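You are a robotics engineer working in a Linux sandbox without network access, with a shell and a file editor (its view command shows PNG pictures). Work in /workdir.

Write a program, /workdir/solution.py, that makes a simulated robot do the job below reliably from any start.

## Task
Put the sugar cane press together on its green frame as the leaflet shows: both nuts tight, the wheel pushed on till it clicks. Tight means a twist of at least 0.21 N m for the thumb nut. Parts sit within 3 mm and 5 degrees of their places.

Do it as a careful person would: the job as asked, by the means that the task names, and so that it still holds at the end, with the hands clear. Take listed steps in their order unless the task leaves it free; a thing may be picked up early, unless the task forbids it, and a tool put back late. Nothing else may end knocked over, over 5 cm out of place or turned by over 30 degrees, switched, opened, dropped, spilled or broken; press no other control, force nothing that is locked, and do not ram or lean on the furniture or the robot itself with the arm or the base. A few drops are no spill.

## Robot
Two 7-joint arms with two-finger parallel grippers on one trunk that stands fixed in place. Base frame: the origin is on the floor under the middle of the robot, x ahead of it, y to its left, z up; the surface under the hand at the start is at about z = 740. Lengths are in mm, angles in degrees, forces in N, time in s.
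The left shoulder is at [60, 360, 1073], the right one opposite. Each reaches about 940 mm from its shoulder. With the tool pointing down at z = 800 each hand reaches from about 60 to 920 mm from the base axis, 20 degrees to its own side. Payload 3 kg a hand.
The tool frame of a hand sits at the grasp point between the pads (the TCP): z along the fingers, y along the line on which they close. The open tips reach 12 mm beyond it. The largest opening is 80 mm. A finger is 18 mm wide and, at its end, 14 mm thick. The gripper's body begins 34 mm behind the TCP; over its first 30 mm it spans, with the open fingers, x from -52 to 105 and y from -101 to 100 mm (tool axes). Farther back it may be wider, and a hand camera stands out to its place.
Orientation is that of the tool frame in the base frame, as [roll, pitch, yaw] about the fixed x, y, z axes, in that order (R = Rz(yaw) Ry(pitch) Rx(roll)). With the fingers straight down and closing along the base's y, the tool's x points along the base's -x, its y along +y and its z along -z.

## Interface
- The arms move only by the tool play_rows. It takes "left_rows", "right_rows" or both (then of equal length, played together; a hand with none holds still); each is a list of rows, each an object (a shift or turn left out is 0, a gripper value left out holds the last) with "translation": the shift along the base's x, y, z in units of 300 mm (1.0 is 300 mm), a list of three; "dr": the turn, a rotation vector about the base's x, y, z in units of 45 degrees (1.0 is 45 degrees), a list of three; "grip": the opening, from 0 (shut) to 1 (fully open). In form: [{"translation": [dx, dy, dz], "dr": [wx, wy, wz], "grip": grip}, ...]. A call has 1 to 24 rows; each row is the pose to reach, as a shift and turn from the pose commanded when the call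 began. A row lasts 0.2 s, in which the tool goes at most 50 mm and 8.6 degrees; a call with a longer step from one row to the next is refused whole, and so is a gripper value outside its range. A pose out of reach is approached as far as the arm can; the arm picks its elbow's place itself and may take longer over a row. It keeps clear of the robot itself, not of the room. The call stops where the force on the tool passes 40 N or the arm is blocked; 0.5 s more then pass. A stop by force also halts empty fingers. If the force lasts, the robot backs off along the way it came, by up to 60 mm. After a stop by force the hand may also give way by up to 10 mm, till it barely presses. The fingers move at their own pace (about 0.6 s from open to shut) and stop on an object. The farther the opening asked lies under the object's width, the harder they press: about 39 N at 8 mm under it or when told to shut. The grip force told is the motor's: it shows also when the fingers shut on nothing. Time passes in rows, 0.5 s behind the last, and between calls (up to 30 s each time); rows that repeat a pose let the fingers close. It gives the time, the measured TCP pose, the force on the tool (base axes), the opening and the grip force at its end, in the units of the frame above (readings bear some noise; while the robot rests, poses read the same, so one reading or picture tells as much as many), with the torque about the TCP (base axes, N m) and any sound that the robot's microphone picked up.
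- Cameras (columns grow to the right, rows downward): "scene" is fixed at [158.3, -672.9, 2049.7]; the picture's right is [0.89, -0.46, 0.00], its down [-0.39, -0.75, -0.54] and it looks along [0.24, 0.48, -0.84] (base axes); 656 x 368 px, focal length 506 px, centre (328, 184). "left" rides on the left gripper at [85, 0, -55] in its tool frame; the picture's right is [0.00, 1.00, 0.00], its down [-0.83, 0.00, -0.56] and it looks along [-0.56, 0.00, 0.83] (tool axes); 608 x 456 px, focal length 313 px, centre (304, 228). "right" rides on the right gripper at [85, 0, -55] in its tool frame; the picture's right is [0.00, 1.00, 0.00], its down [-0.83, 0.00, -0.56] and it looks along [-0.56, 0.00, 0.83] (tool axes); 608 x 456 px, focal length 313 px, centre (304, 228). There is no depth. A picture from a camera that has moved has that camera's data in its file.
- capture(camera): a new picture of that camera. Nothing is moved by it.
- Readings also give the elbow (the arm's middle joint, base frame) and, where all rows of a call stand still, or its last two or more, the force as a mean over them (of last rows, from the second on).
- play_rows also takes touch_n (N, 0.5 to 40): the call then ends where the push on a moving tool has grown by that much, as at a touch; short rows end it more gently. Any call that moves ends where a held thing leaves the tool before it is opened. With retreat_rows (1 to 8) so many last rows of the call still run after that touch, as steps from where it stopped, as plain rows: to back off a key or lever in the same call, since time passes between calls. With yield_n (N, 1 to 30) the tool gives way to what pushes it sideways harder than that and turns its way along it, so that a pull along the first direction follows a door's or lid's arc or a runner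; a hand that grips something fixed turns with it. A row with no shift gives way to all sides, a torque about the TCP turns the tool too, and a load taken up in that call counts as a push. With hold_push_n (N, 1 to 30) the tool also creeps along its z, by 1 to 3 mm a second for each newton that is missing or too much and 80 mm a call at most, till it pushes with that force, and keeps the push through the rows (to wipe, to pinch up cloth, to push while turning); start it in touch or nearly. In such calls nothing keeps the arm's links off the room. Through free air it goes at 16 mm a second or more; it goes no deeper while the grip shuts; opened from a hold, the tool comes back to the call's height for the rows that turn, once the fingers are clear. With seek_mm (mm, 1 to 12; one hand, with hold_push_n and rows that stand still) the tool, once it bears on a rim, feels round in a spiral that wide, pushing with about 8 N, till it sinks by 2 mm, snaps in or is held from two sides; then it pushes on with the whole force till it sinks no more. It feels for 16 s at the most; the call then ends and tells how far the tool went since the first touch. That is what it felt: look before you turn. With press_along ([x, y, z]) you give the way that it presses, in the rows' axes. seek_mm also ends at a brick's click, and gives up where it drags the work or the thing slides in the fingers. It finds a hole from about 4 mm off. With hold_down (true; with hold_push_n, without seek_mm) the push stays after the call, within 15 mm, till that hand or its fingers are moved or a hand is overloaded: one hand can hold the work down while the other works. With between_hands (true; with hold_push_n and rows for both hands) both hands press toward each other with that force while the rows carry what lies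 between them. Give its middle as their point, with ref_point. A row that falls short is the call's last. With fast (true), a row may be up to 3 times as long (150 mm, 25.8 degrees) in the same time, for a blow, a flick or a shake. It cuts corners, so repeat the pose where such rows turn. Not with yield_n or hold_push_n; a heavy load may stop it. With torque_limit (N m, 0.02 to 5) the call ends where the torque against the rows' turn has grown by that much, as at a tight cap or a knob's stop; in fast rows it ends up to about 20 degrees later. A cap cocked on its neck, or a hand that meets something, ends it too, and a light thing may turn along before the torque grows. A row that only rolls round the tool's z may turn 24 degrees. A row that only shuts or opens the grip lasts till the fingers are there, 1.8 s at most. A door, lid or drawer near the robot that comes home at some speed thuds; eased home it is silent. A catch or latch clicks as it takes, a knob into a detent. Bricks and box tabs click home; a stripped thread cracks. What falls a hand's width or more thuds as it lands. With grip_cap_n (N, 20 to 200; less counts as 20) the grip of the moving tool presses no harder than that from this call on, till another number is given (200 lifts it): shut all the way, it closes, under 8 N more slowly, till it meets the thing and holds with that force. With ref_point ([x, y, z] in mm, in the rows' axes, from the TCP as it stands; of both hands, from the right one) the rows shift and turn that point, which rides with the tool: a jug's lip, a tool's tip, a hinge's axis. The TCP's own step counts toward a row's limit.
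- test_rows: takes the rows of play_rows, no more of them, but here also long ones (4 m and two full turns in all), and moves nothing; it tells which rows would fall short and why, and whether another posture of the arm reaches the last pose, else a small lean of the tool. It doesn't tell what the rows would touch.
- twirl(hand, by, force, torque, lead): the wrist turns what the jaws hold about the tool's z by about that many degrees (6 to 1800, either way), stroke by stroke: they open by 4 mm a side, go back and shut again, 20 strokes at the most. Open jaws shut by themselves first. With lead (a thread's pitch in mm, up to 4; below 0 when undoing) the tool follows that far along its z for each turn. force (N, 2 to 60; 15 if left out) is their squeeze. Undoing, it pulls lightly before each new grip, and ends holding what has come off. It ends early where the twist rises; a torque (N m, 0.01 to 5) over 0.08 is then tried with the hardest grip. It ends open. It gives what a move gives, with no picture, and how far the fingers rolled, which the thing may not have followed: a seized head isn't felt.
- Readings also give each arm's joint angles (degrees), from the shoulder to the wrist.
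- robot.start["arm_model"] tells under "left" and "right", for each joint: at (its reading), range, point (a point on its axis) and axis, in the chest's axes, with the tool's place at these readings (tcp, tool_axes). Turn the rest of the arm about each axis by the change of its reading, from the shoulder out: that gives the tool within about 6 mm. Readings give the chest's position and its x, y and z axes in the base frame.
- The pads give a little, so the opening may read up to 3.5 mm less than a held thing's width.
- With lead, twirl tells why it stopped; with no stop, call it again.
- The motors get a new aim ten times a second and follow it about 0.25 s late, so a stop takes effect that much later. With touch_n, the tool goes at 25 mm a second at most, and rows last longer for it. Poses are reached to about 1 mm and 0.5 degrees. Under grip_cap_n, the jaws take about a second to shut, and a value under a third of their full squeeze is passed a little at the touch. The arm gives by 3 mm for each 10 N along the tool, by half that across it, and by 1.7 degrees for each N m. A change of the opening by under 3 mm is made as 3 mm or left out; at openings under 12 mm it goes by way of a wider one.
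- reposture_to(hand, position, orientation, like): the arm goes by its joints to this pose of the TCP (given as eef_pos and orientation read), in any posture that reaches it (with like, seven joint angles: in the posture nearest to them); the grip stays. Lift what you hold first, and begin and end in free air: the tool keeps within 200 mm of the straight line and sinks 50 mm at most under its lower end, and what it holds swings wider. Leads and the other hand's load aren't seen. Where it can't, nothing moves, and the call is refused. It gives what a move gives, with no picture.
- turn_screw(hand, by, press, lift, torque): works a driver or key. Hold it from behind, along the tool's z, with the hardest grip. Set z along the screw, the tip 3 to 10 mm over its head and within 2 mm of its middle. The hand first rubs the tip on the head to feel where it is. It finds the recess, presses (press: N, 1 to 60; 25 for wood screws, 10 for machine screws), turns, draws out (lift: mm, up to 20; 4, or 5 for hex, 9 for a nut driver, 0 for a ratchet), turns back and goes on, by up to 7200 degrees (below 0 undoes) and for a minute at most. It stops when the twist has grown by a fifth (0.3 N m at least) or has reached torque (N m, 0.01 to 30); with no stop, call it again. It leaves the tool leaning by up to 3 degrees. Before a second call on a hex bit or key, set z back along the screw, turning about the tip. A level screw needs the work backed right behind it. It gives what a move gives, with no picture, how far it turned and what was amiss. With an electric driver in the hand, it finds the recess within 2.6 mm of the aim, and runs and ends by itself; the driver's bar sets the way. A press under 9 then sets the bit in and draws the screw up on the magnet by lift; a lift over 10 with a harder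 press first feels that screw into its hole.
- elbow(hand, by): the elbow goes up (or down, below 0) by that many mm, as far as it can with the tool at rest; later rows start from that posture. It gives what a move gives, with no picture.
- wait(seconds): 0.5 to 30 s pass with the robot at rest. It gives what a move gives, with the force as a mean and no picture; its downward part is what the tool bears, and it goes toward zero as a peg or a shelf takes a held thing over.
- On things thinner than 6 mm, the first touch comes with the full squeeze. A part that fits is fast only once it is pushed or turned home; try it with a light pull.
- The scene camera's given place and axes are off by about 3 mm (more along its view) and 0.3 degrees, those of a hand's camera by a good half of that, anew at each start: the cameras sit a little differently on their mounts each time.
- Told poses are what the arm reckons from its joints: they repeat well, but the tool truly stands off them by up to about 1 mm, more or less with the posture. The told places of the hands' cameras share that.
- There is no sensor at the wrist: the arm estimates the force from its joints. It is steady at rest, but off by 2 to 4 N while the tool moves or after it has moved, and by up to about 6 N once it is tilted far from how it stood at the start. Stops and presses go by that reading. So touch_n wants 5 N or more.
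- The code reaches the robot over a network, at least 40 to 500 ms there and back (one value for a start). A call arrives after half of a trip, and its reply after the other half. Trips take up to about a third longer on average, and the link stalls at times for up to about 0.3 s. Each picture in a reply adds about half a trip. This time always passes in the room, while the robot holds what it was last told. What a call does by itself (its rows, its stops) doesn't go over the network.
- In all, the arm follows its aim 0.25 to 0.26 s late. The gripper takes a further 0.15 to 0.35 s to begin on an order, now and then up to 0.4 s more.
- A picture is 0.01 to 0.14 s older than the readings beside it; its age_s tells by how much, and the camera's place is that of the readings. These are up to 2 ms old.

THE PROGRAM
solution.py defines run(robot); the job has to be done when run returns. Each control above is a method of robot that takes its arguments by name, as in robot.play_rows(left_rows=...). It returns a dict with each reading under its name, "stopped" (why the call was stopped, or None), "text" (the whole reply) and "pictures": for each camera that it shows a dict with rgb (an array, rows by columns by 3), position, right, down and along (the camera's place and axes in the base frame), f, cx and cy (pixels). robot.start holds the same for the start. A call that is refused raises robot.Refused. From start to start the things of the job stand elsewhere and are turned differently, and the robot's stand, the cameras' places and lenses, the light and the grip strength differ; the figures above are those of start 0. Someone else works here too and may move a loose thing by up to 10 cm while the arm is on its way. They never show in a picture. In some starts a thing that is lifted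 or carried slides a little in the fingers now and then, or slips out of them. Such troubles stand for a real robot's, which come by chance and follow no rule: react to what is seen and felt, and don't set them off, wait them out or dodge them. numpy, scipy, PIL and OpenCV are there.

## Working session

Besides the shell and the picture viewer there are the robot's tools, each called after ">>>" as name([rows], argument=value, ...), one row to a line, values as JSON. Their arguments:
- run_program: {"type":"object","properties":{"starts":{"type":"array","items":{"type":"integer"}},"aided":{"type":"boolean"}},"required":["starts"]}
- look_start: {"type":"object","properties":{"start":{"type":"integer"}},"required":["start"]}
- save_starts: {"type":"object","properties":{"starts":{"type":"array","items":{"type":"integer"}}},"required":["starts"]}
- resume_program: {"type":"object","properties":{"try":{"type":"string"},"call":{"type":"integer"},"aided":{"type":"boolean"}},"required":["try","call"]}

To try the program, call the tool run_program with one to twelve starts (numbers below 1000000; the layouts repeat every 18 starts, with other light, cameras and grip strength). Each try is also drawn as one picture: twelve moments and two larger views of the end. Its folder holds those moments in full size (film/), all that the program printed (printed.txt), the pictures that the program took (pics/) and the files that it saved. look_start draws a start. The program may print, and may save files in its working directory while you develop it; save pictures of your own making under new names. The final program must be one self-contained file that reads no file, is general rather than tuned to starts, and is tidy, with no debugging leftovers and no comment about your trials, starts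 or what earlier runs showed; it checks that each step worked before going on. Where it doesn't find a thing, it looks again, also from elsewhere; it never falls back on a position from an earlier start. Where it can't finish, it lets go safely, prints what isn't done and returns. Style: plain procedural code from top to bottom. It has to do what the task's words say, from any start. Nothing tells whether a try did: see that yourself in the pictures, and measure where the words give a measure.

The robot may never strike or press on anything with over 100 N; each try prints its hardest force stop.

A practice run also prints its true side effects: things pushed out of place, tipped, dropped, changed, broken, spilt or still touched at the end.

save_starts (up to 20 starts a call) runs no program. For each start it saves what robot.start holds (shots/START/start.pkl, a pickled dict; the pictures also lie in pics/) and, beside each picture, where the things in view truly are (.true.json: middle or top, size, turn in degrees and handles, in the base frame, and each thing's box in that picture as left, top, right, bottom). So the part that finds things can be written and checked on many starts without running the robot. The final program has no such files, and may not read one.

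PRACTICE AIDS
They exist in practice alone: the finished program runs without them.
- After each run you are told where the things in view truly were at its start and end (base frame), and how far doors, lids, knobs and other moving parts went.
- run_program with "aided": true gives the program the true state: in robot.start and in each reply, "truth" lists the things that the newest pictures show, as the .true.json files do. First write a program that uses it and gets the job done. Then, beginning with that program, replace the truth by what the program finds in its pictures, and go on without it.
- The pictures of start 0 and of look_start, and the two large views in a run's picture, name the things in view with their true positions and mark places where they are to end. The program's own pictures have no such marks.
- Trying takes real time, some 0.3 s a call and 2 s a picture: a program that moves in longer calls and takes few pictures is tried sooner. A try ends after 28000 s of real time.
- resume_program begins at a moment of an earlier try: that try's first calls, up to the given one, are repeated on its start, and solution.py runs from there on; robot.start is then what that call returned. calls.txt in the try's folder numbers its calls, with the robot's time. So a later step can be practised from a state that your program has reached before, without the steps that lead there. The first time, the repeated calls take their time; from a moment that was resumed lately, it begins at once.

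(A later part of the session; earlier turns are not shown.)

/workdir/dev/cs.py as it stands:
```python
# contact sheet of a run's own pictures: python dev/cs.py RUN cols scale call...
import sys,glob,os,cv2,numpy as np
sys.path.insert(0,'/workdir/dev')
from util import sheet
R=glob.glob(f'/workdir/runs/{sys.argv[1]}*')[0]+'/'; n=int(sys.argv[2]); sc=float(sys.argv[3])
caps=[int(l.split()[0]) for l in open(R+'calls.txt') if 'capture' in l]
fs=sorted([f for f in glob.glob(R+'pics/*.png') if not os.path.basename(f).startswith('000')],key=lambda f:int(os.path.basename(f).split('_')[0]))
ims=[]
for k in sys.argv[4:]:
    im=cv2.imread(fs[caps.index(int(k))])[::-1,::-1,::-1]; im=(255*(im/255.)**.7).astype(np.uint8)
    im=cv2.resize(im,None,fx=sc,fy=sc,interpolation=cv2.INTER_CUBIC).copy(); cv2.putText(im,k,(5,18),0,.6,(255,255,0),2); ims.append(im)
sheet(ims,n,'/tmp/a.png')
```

View /tmp/a.png

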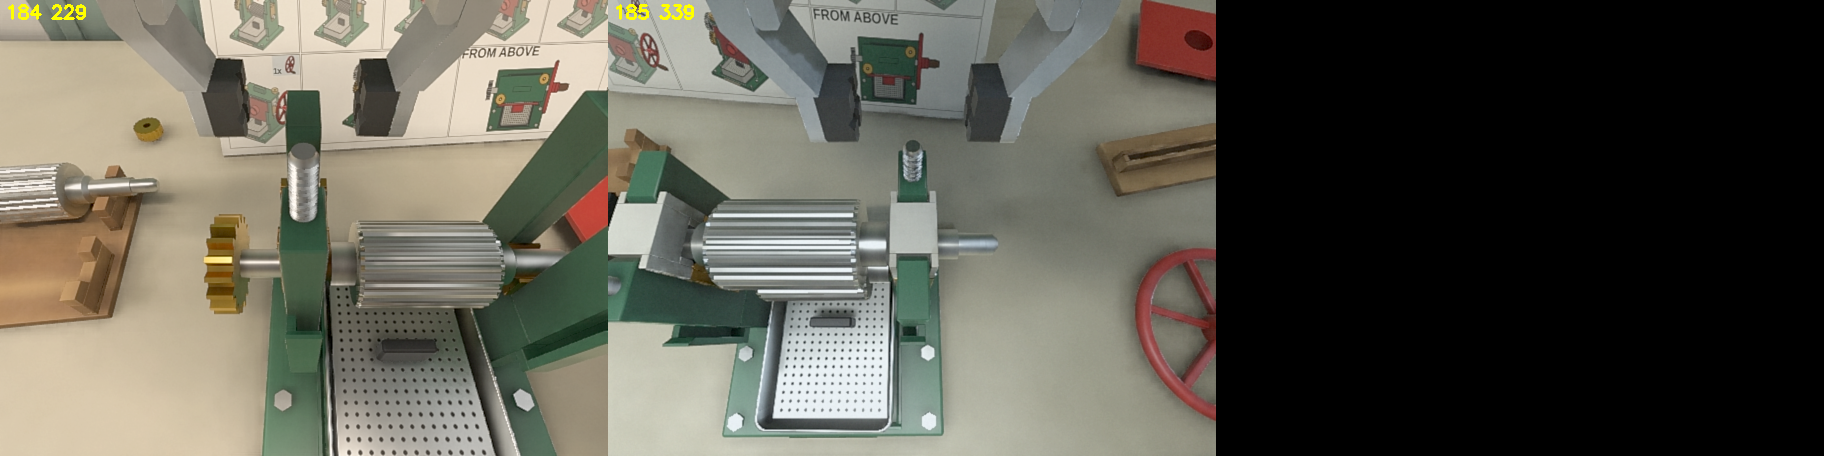

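View /workdir/runs/043_start184/film.png

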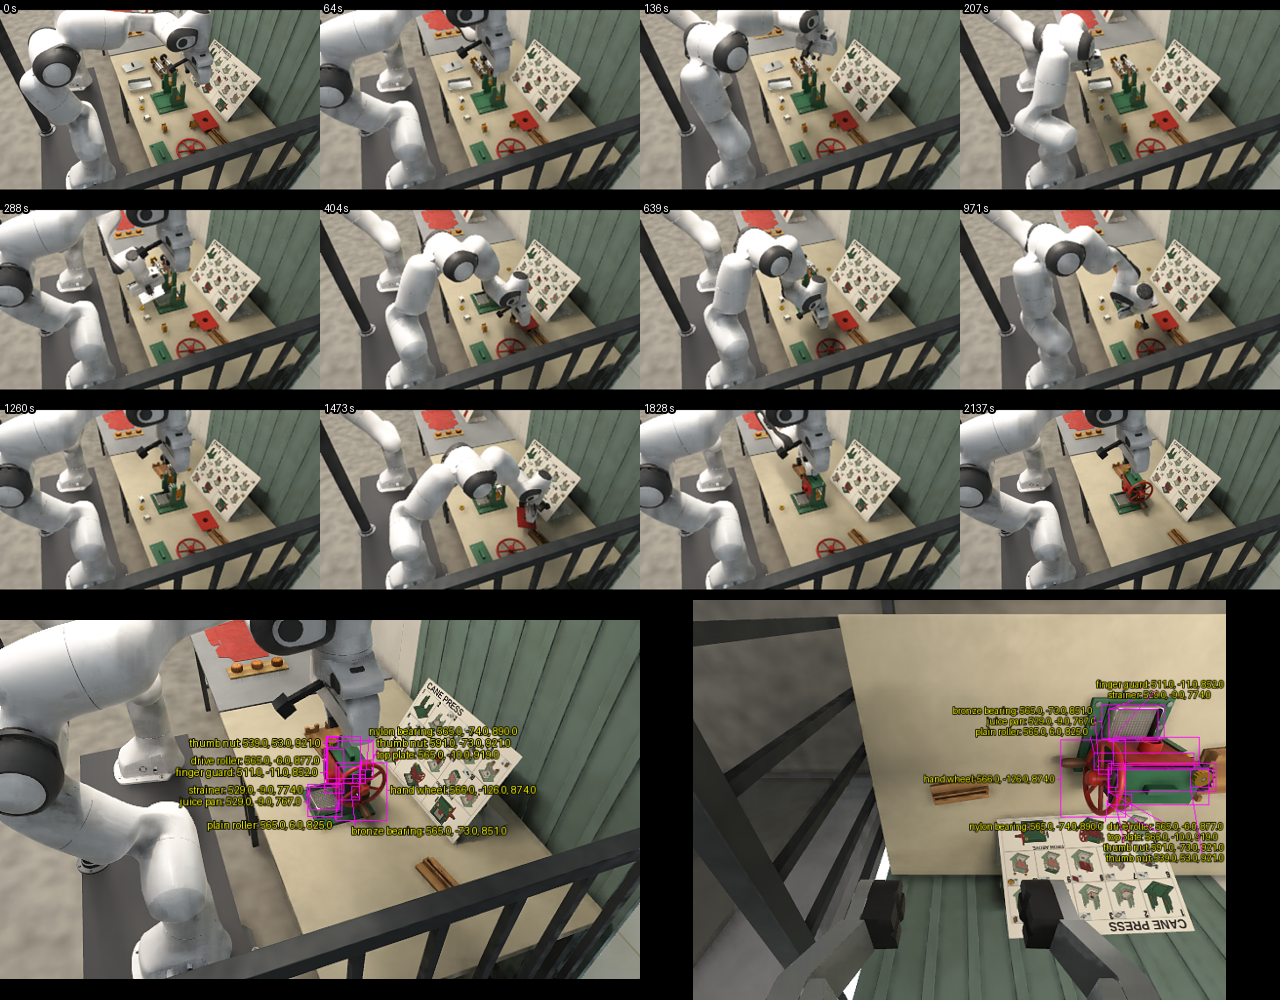

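View /workdir/runs/043_start185/film.png

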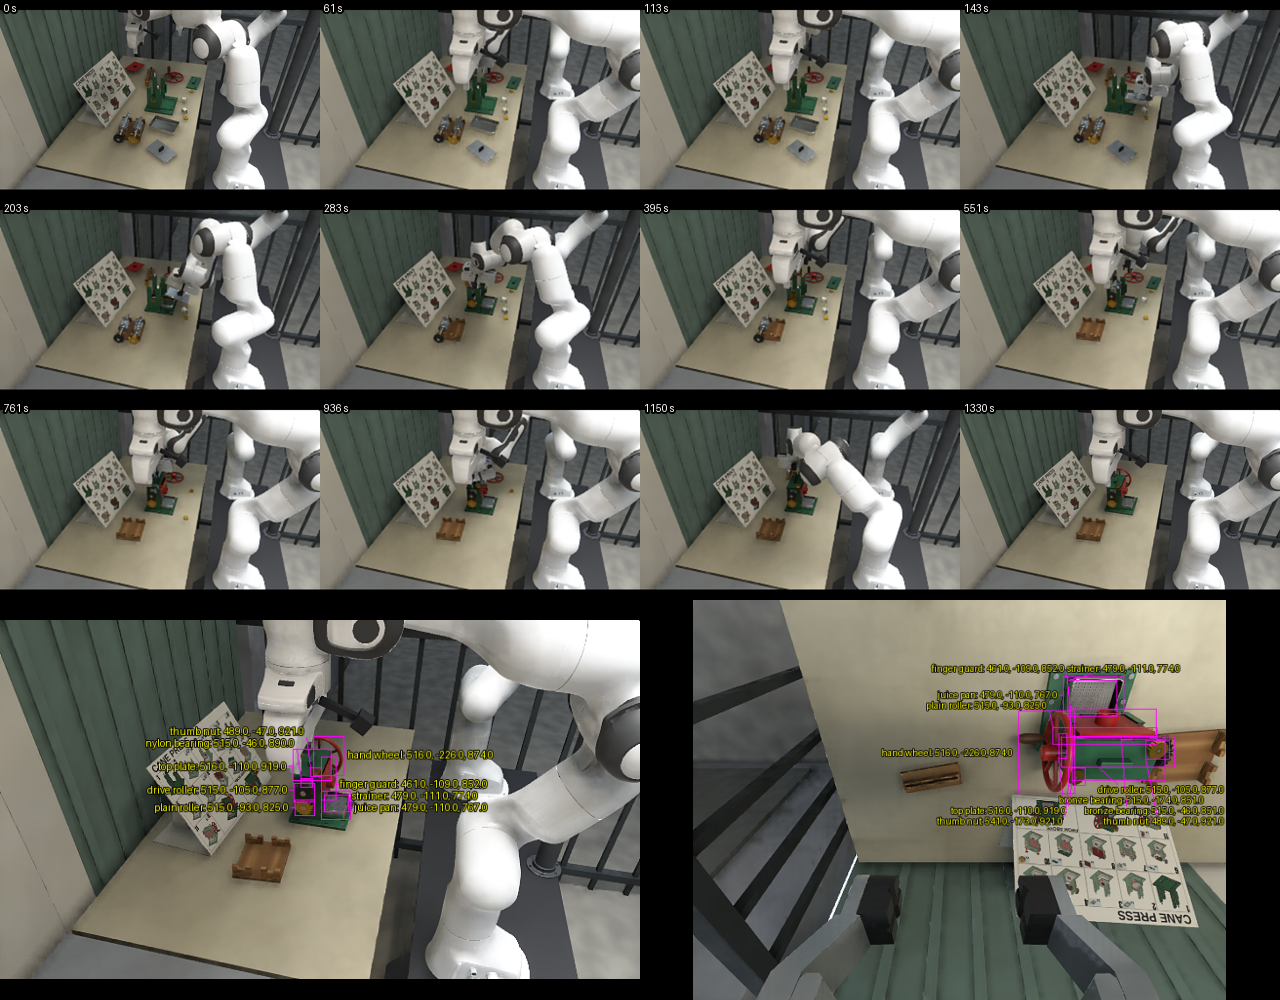

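```bash
cd /workdir && awk '$4=="capture"{printf "%s(%d) ",$1,$2}' runs/043_start184/calls.txt; echo; ls runs/043_start184/pics | grep png | wc -l
```

```text
5(8) 7(12) 9(15) 14(24) 16(26) 21(65) 23(70) 27(77) 33(88) 38(98) 46(139) 48(145) 60(167) 62(170) 64(174) 66(176) 74(207) 76(213) 80(219) 85(226) 87(229) 91(240) 93(243) 98(250) 105(263) 107(268) 111(275) 119(288) 121(291) 124(301) 131(313) 138(327) 140(332) 144(339) 152(352) 154(361) 159(369) 167(392) 169(397) 173(404) 182(422) 184(427) 186(431) 189(438) 191(443) 195(454) 201(469) 203(474) 207(480) 213(492) 215(495) 217(499) 219(503) 222(537) 224(542) 228(549) 235(562) 237(565) 240(570) 242(573) 246(611) 248(616) 252(623) 259(639) 264(650) 268(687) 270(692) 274(699) 277(705) 282(717) 285(749) 287(755) 291(761) 294(767) 299(779) 302(812) 304(817) 308(824) 311(830) 316(842) 319(875) 321(880) 325(887) 328(893) 333(905) 339(926) 341(932) 345(939) 351(951) 356(963) 360(973) 362(978) 366(985) 375(1003) 377(1006) 379(1009) 386(1020) 393(1064) 395(1069) 399(1076) 406(1092) 408(1095) 410(1099) 412(1102) 418(1141) 420(1147) 424(1154) 432(1168) 437(1181) 441(1191) 443(1196) 447(1203) 454(1214) 456(1218) 459(1225) 464(1238) 474(1260) 476(1265) 480(1272) 487(1285) 490(1293) 495(1301) 500(1317) 502(1322) 506(1329) 514(1343) 516(1348) 519(1354) 524(1365) 533(1386) 535(1391) 539(1398) 547(1410) 549(1414) 552(1421) 557(1431) 563(1453) 565(1458) 569(1465) 578(1478) 583(1489) 584(1491) 590(1504) 602(1525) 604(1528) 607(1533) 616(1550) 621(1557) 623(1562) 627(1569) 635(1582) 637(1587) 639(1591) 642(1596) 647(1606) 652(1617) 654(1622) 658(1629) 668(1644) 671(1649) 684(1830) 693(1847) 695(1852) 699(1860) 708(1875) 710(1879) 713(1883) 725(2063) 730(2073) 732(2078) 736(2085) 746(2102) 749(2110) 756(2130) 
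177
```

```bash
cd /workdir && python dev/cs.py 043_start184 5 0.62 189 191 213 217 228 235 240 242 252 259 264 277 282 294 299 316 333 351 356 375 379 406 432 437 454 464 514 524 547 557
```

```text
(no output)
```

View /tmp/a.png

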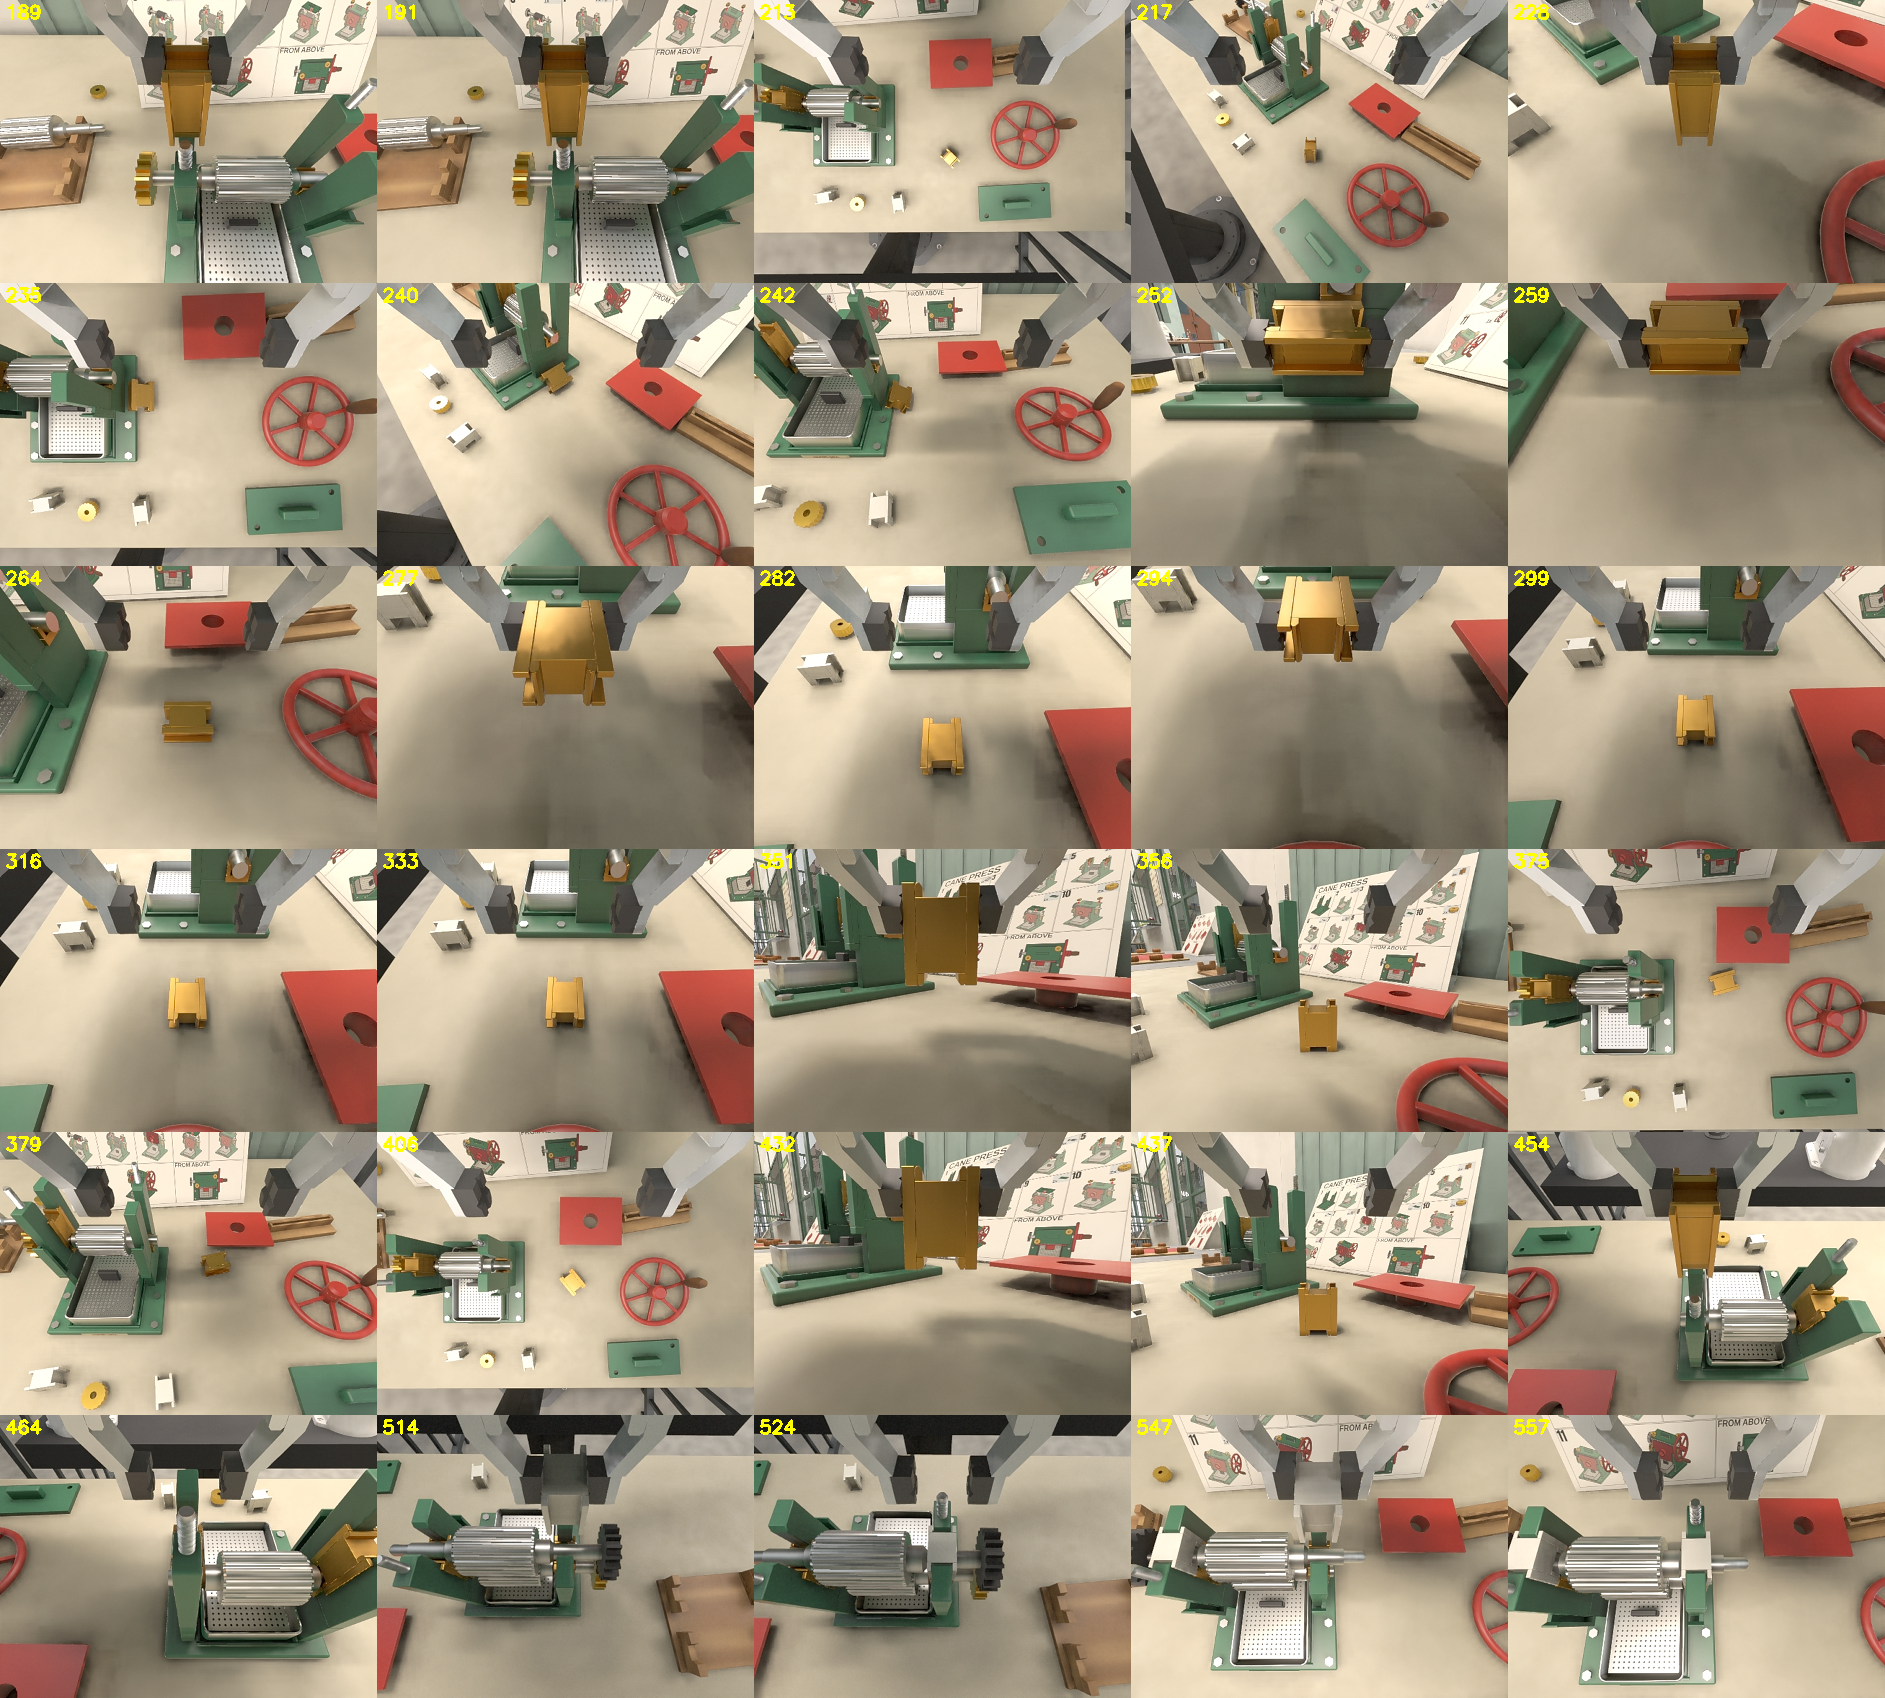

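```bash
cd /workdir && cmp solution.py /tmp/final_v3.py && cmp solution.py runs/043_start185/solution.py && echo "identical to the tried file"; grep -n "^import\|^from" solution.py; echo ---; grep -n -i "trial\|start [0-9]\|earlier run\|debug\|todo\|dbg\|truth\|imwrite\|imread\|open(\|np.load\|np.save\|sleep" solution.py; echo ---; grep -n "print(" solution.py; echo ---; sed -n 1,30p solution.py; echo ...; sed -n 1700,2004p solution.py
```

```text
identical to the tried file
7:import functools
8:import itertools
10:import cv2
11:import numpy as np
12:from scipy.spatial import ConvexHull, cKDTree
13:from scipy.spatial.transform import Rotation
---
---
1978:            print(f"Setback: {setback}.")
1990:            print(f"Setback: {setback}.")
2000:        print(f"Setback: {setback}.")
2003:        print(f"Not sure: {doubt}.")
2004:    print("Not done: " + ", ".join(name for name, _ in steps) + "." if steps else "All parts of the press are in their places.")
---
"""Puts the sugar cane press together on its frame, in the order of the leaflet.

The frame and the parts are found by fitting models of their edges to the hands' pictures. For each step a hand, a grip and a
clear way are chosen; the part is looked at before the grip, in the fingers and in its seat. A step that goes wrong raises a
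Setback: the robot then looks again and makes a new plan. Lengths are in mm, angles in degrees.
"""
import functools
import itertools

import cv2
import numpy as np
from scipy.spatial import ConvexHull, cKDTree
from scipy.spatial.transform import Rotation


# ---------------------------------------------------------------- poses (4 x 4 matrices, mm and degrees)

def shift(x=0.0, y=0.0, z=0.0):
    pose = np.eye(4)
    pose[:3, 3] = x, y, z
    return pose


def turn(x=0.0, y=0.0, z=0.0):
    """The turn by the rotation vector (x, y, z)."""
    pose = np.eye(4)
    pose[:3, :3] = cv2.Rodrigues(np.radians([x, y, z]).astype(float))[0]
    return pose


...
def close_on(cell, arm, thing, grip):
    set_jaws(cell, arm, 0)
    if not max(1, grip["width"] - 4.5) < arm["opening"] < grip["width"] + 4:
        set_jaws(cell, arm, grip["openings"][0][0])
        slide(cell, arm, arm["now"] @ shift(z=-50))
        raise Setback(f"the fingers missed the {thing['kind']}")
    arm.update(load=thing, grip=grip, hold=inverse(grip["pose"]), in_sight=True)


def let_go(cell, arm, opening, back):
    arm["load"] = None
    set_jaws(cell, arm, opening)
    slide(cell, arm, arm["now"] @ shift(z=-back))


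def pick_up(cell, station):
    arm, thing = station["arm"], station["thing"]
    planned, views = thing["pose"], []
    on_part = inverse(planned) @ station["tool"]
    make_way_for(cell, arm)
    set_jaws(cell, arm, station["opening"])
    travel(cell, arm, station["backed"])
    for back in (32, 0):
        views.append(look(cell, arm))
        if not (find_again(cell, thing, views[-1:]) and find_again(cell, thing, views)):
            lose(cell, thing, "is not where it was")
        if not back and thing["kind"] in cell["fallen"] & set(TOP_LINES):
            tell_top(cell, thing, views[-1])
        if max(apart(planned, thing["pose"])) > 12:
            raise Setback(f"the {thing['kind']} does not lie as it seemed to")
        creep(cell, arm, thing["pose"] @ on_part @ shift(z=-back))
    close_on(cell, arm, thing, station["grip"])
    thing["came_from"], begin = thing["pose"], arm["now"]
    if slide(cell, arm, shift(*LIFT[0]) @ begin, 8):
        slide(cell, arm, begin, 10, touch_n=7)
        let_go(cell, arm, station["opening"], station["back"])
        raise Setback(f"the {thing['kind']} is caught on something")
    check_load(cell, arm)


def hand_over(cell, plan):
    giver, taker, meeting = plan["pick"]["arm"], plan["put"]["arm"], plan["meeting"]
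    thing, grip = giver["load"], plan["put"]["grip"]
    set_jaws(cell, taker, grip["openings"][0][0])
    travel(cell, giver, meeting["give"])
    check_load(cell, giver)
    travel(cell, taker, meeting["backed"])
    check_load(cell, giver)
    goal = thing["pose"] @ plan["pick"]["grip"]["pose"] @ meeting["between"]
    look(cell, taker)
    for back in (45, 0):
        creep(cell, taker, goal @ shift(z=-back))
    close_on(cell, taker, thing, grip)
    let_go(cell, giver, plan["pick"]["opening"], 70)
    check_load(cell, taker)
    make_way_for(cell, taker)


def put_aside(cell, station):
    """Lowers the held part to its place till it touches, lets go of it and looks how it lies."""
    arm, place = station["arm"], station["rest"] @ station["same"]
    thing = arm["load"]
    travel(cell, arm, station["lifted"])
    see_load(cell, arm, look(cell, arm))
    home = station["place"] @ station["same"] @ inverse(arm["hold"])
    if not slide(cell, arm, shift(z=10) @ home, 3, touch_n=7):
        slide(cell, arm, shift(z=-2) @ home, 1.2, touch_n=5)
    let_go(cell, arm, station["opening"], station["back"])
    thing.update(pose=place, fallen=thing["fallen"] and bool(place[2, :3] @ KINDS[thing["kind"]]["rests"][0][2, :3] < 0.9), lies_badly=False)
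    if not find_again(cell, thing, [look(cell, arm)]):
        cell["fallen"].add(thing["kind"])
        lose(cell, thing, "is not where it was put")


def line_up(cell, arm, place, offset, views):
    """Brings the held part to this offset from its place, by new views, which are added to those that it has been lined up by.
    Gives the tool pose that will have it in its place."""
    for _ in range(4):
        views.append(dict(check_load(cell, arm), held=models_of([arm["load"]])))
        home = see_frame(cell, [views[0], *views[1:][-2:]], place[:3, 3] + offset * (0, 0.5, 0.5), arm["load"]) @ place @ inverse(arm["hold"])
        off, askew = apart(shift(*offset) @ home, arm["now"])
        if off < 0.35 and askew < 0.6:
            break
        creep(cell, arm, shift(*offset) @ home)
        if off < 1 and askew < 1.2:
            break
    return home


def feel_in(cell, arm, home, out):
    """Slides the held part in, giving way sideways if it catches. Gives how far it stays short of its place."""
    for options in (dict(touch_n=7), dict(touch_n=14, yield_n=4)):
        slide(cell, arm, shift(*-0.7 * out) @ home, 3, **options)
        off = (arm["now"] - home)[:3, 3]
        if off @ out < 4:
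            break
        home = shift(*off - (off @ out) * out) @ home
    return off @ out


def tilt_in(cell, arm, seat, same):
    """Starts the guard into its channel by one lower corner: tilted, over against that side's stop, and upright again."""
    for y, z, tilt in ((5, 64, 6), (5, 53.3, 6), (-4, 53.3, 6), (-3, 42, 0)):
        pose = seat @ shift(-1, y, z - 50) @ turn(x=tilt) @ shift(z=50) @ same
        slide(cell, arm, pose @ inverse(arm["hold"]), 3, touch_n=10)


def lay_flat(cell, arm, seat):
    """Loosens the grip on the tilted strainer, and leads its tab to the middle with the nearer fingertip."""
    arm["load"] = None
    set_jaws(cell, arm, 18)
    x, _, z = min(apply(inverse(seat) @ arm["now"], box((0,), (-9, 9), (12,))), key=lambda tip: tip[0])
    slide(cell, arm, shift(*seat[:3, :3] @ (-3.9 - x, 0, 25 - z)) @ arm["now"], 2, touch_n=7)


def tighten(cell, arm, nut):
    """Lets the nut settle on its stud, where it has this pose, and turns it down. Tells whether it has got tight."""
    arm["load"], turned = None, 0.0
    set_jaws(cell, arm, arm["opening"] + 7)
    top = nut @ arm["grip"]["pose"] @ shift(z=-2.5)
    slide(cell, arm, top, 3, touch_n=7)
    for torque in NUT_TORQUES:
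        reply = command(cell, arm, "twirl", hand=arm["hand"], by=1800, force=35, torque=torque, lead=NUT_PITCH)
        if "torque" in (reply["stopped"] or ""):
            return True
        turned += abs(reply["fingers rolled"])
        due = top @ shift(z=min(NUT_PITCH * turned / 360, NUT_TRAVEL))
        slide(cell, arm, shift(*(due - arm["now"])[:3, 3]) @ arm["now"], 3, touch_n=7)
    return False


def click_on(cell, arm, out, clicks):
    """Pushes the wheel straight on, harder each time, till there is one more click. Tells whether there was."""
    for push in (18, 30, 30):
        if cell["clicks"] == clicks:
            command(cell, arm, "play_rows", **{arm["hand"] + "_rows": [{}] * 15}, hold_push_n=push, press_along=list(-out))
    for _ in range(3):
        if cell["clicks"] == clicks and slide(cell, arm, shift(*-4 * out) @ arm["now"], 0.3):
            break
    return cell["clicks"] > clicks


def fit_in(cell, station, seat):
    """Brings the held part into its seat, makes it fast if it has to be, lets go of it and checks that it sits there."""
    arm, place, seat = station["arm"], station["place"] @ station["same"], cell["frame"]["pose"] @ seat
    thing, name, out = arm["load"], arm["load"]["kind"], seat[:3, 2]
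    stops, views = [seat[:3, :3] @ stop for stop in KINDS[name]["stops"]], []
    travel(cell, arm, station["lifted"])
    home = line_up(cell, arm, place, stops[0], views)
    for stop in stops[1:]:
        creep(cell, arm, shift(*stop) @ home)
    home = line_up(cell, arm, place, stops[-1], views)
    seen_seat, clicks, fast = home @ arm["hold"] @ inverse(place) @ seat, cell["clicks"], True
    if name == "guard":
        tilt_in(cell, arm, seen_seat, station["same"])
    if feel_in(cell, arm, home, out) > (9 if name == "nut" else 4):
        for stop in stops[::-1]:
            slide(cell, arm, shift(*stop) @ home, 8)
        raise Setback(f"the {name} did not go in")
    if name == "strainer":
        lay_flat(cell, arm, seen_seat)
    if name == "nut":
        fast = tighten(cell, arm, home @ arm["hold"])
    if name == "wheel":
        fast = click_on(cell, arm, out, clicks)
    let_go(cell, arm, station["opening"], 50)
    thing["pose"] = place if name == "wheel" else seat @ station["same"]
    check_seat(cell, arm, thing, out)
    if not fast:
        cell["doubts"].append(f"the {name} is in its place but did not prove to be fast")


def check_seat(cell, arm, thing, out):
    """Looks whether the part has the pose that it should have by now; if it seems not to, from above as well."""
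    model, wanted, views = KINDS[thing["kind"]]["model"], thing["pose"], [look(cell, arm)]
    guesses = [shift(*height * out) for height in (0, 4, 9, 16)]
    for more in ((), (20, 0), (40, -40 * arm["side"])):
        views += look_down(cell, arm, *wanted[:2, 3], 380, *more) if more else []
        seen = [dict(view, pose=inverse(see_frame(cell, [view], wanted[:3, 3])) @ view["pose"]) for view in views]
        pose, share = fit_best(model, wanted, guesses, seen, np.ones(6), (6, 4, 3, 2, 1.5), neighbours(cell, thing))
        if share > 0.3 and close(pose, wanted):
            thing["seated"] = True
            return
    cell["fallen"].add(thing["kind"])
    lose(cell, thing, "is not in its place")


# ---------------------------------------------------------------- the job

ATTEMPTS = 14


def set_up(robot):
    start = robot.start
    cell = dict(robot=robot, arms={}, things=[], fallen=set(), clicks=0, doubts=[], keep_free=[],
                table=dict(z=740.0, low=(200, -520), high=(900, 520)))
    for hand, (x, y) in zip(HANDS, ((380, 470), (380, -380))):
        arm = cell["arms"][hand] = read_arm(start, hand)
        arm.update(posture=np.array(start[hand + "_joint angles"]), opening=start[hand + "_gripper_width"], now=told_pose(start, hand),
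                   load=None, failures=[], mount_error=find_mount_error([start["pictures"][hand]]))
        arm["home"] = solve_arm(arm, (shift(x, y, 1300) @ DOWN)[None], arm["posture"][None])[0][0]
    return cell


def carry_out(cell, plan, seat=None):
    """Picks a part up and seats it or puts it aside. Grips that fail with the part still at hand are shunned after that."""
    try:
        pick_up(cell, plan["pick"])
        if "meeting" in plan:
            hand_over(cell, plan)
        if "aside" in plan:
            put_aside(cell, plan["put"])
        else:
            fit_in(cell, plan["put"], seat)
    except Setback:
        for station in [] if cell["lost"]["kind"] else [plan["pick"], plan["put"]]:
            station["arm"]["failures"].append((station["thing"]["kind"], station["grip"]["number"]))
        raise


def clear_the_way(cell, name):
    """Moves parts of later steps that lie badly to a free place, while they can be got at."""
    for thing in loose_things(cell, set(PARTS) - {name}):
        if "lies_badly" not in thing:
            thing["lies_badly"] = lies_badly(cell, thing)
        plan = thing["lies_badly"] and park_plan(cell, thing)
        if plan:
            carry_out(cell, plan)


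def put_down(cell, arm):
    """Puts the held part on a free place; if there is none within reach, straight down."""
    put = held_plan(cell, arm)
    if put:
        return put_aside(cell, put)
    thing = arm["load"]
    slide(cell, arm, shift(z=cell["table"]["z"] - arm["now"][2, 3]) @ arm["now"], 5, touch_n=5)
    let_go(cell, arm, arm["opening"] + 14, 50)
    cell["fallen"].add(thing["kind"])
    lose(cell, thing, "had to be set down where it was")


def try_step(cell, name, seat, attempt):
    """One try at getting a part into its seat, from whatever state the last try has left."""
    for arm in cell["arms"].values():
        if arm["load"]:
            make_way_for(cell, arm)
            put = arm["load"]["kind"] == name and arm["in_sight"] and attempt % 3 and held_plan(cell, arm, seat)
            if put:
                return fit_in(cell, put, seat)
            put_down(cell, arm)
    if cell["lost"]["kind"] or not loose_things(cell, [name]):
        look_for(cell, cell["lost"]["kind"] or name, attempt)
    for thing in loose_things(cell, {name} - {"nut", "wheel"}):
        if any(close(thing["pose"], cell["frame"]["pose"] @ seat @ same) for same in KINDS[name]["alike"]):
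            return thing.update(seated=True)
    clear_the_way(cell, name)
    things = loose_things(cell, [name])
    if not things:
        raise Setback(f"the {name} is not to be seen")
    things = [thing for thing in things if thing["fallen"]] or things
    plan = seat_plan(cell, things, seat)
    righting = things[0]["fallen"] and (not plan or "meeting" in plan) and name != "guard" and park_plan(cell, things[0], 1)
    if plan and not righting:
        return carry_out(cell, plan, seat)
    plan = righting or freeing_plan(cell, things[0], seat)
    if not plan:
        lose(cell, things[0], "is out of reach")
    carry_out(cell, plan)
    raise Setback(f"the {name} could not be fitted from where it lay")


def do_step(cell, name, seat):
    for attempt in range(ATTEMPTS):
        try:
            try_step(cell, name, seat, attempt)
            return True
        except Exception as setback:
            print(f"Setback: {setback}.")
    return False


def rest_arms(cell):
    """Puts down what the hands still hold, and takes them clear."""
    for arm in arms_in_turn(cell) * 2:
        try:
            if arm["load"]:
                put_down(cell, arm)
            travel(cell, arm, arm["home"])
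        except Setback as setback:
            print(f"Setback: {setback}.")


def run(robot):
    cell, steps = set_up(robot), list(STEPS)
    try:
        survey(cell)
        while steps and do_step(cell, *steps[0]):
            steps.pop(0)
    except Setback as setback:
        print(f"Setback: {setback}.")
    rest_arms(cell)
    for doubt in cell["doubts"]:
        print(f"Not sure: {doubt}.")
    print("Not done: " + ", ".join(name for name, _ in steps) + "." if steps else "All parts of the press are in their places.")
```

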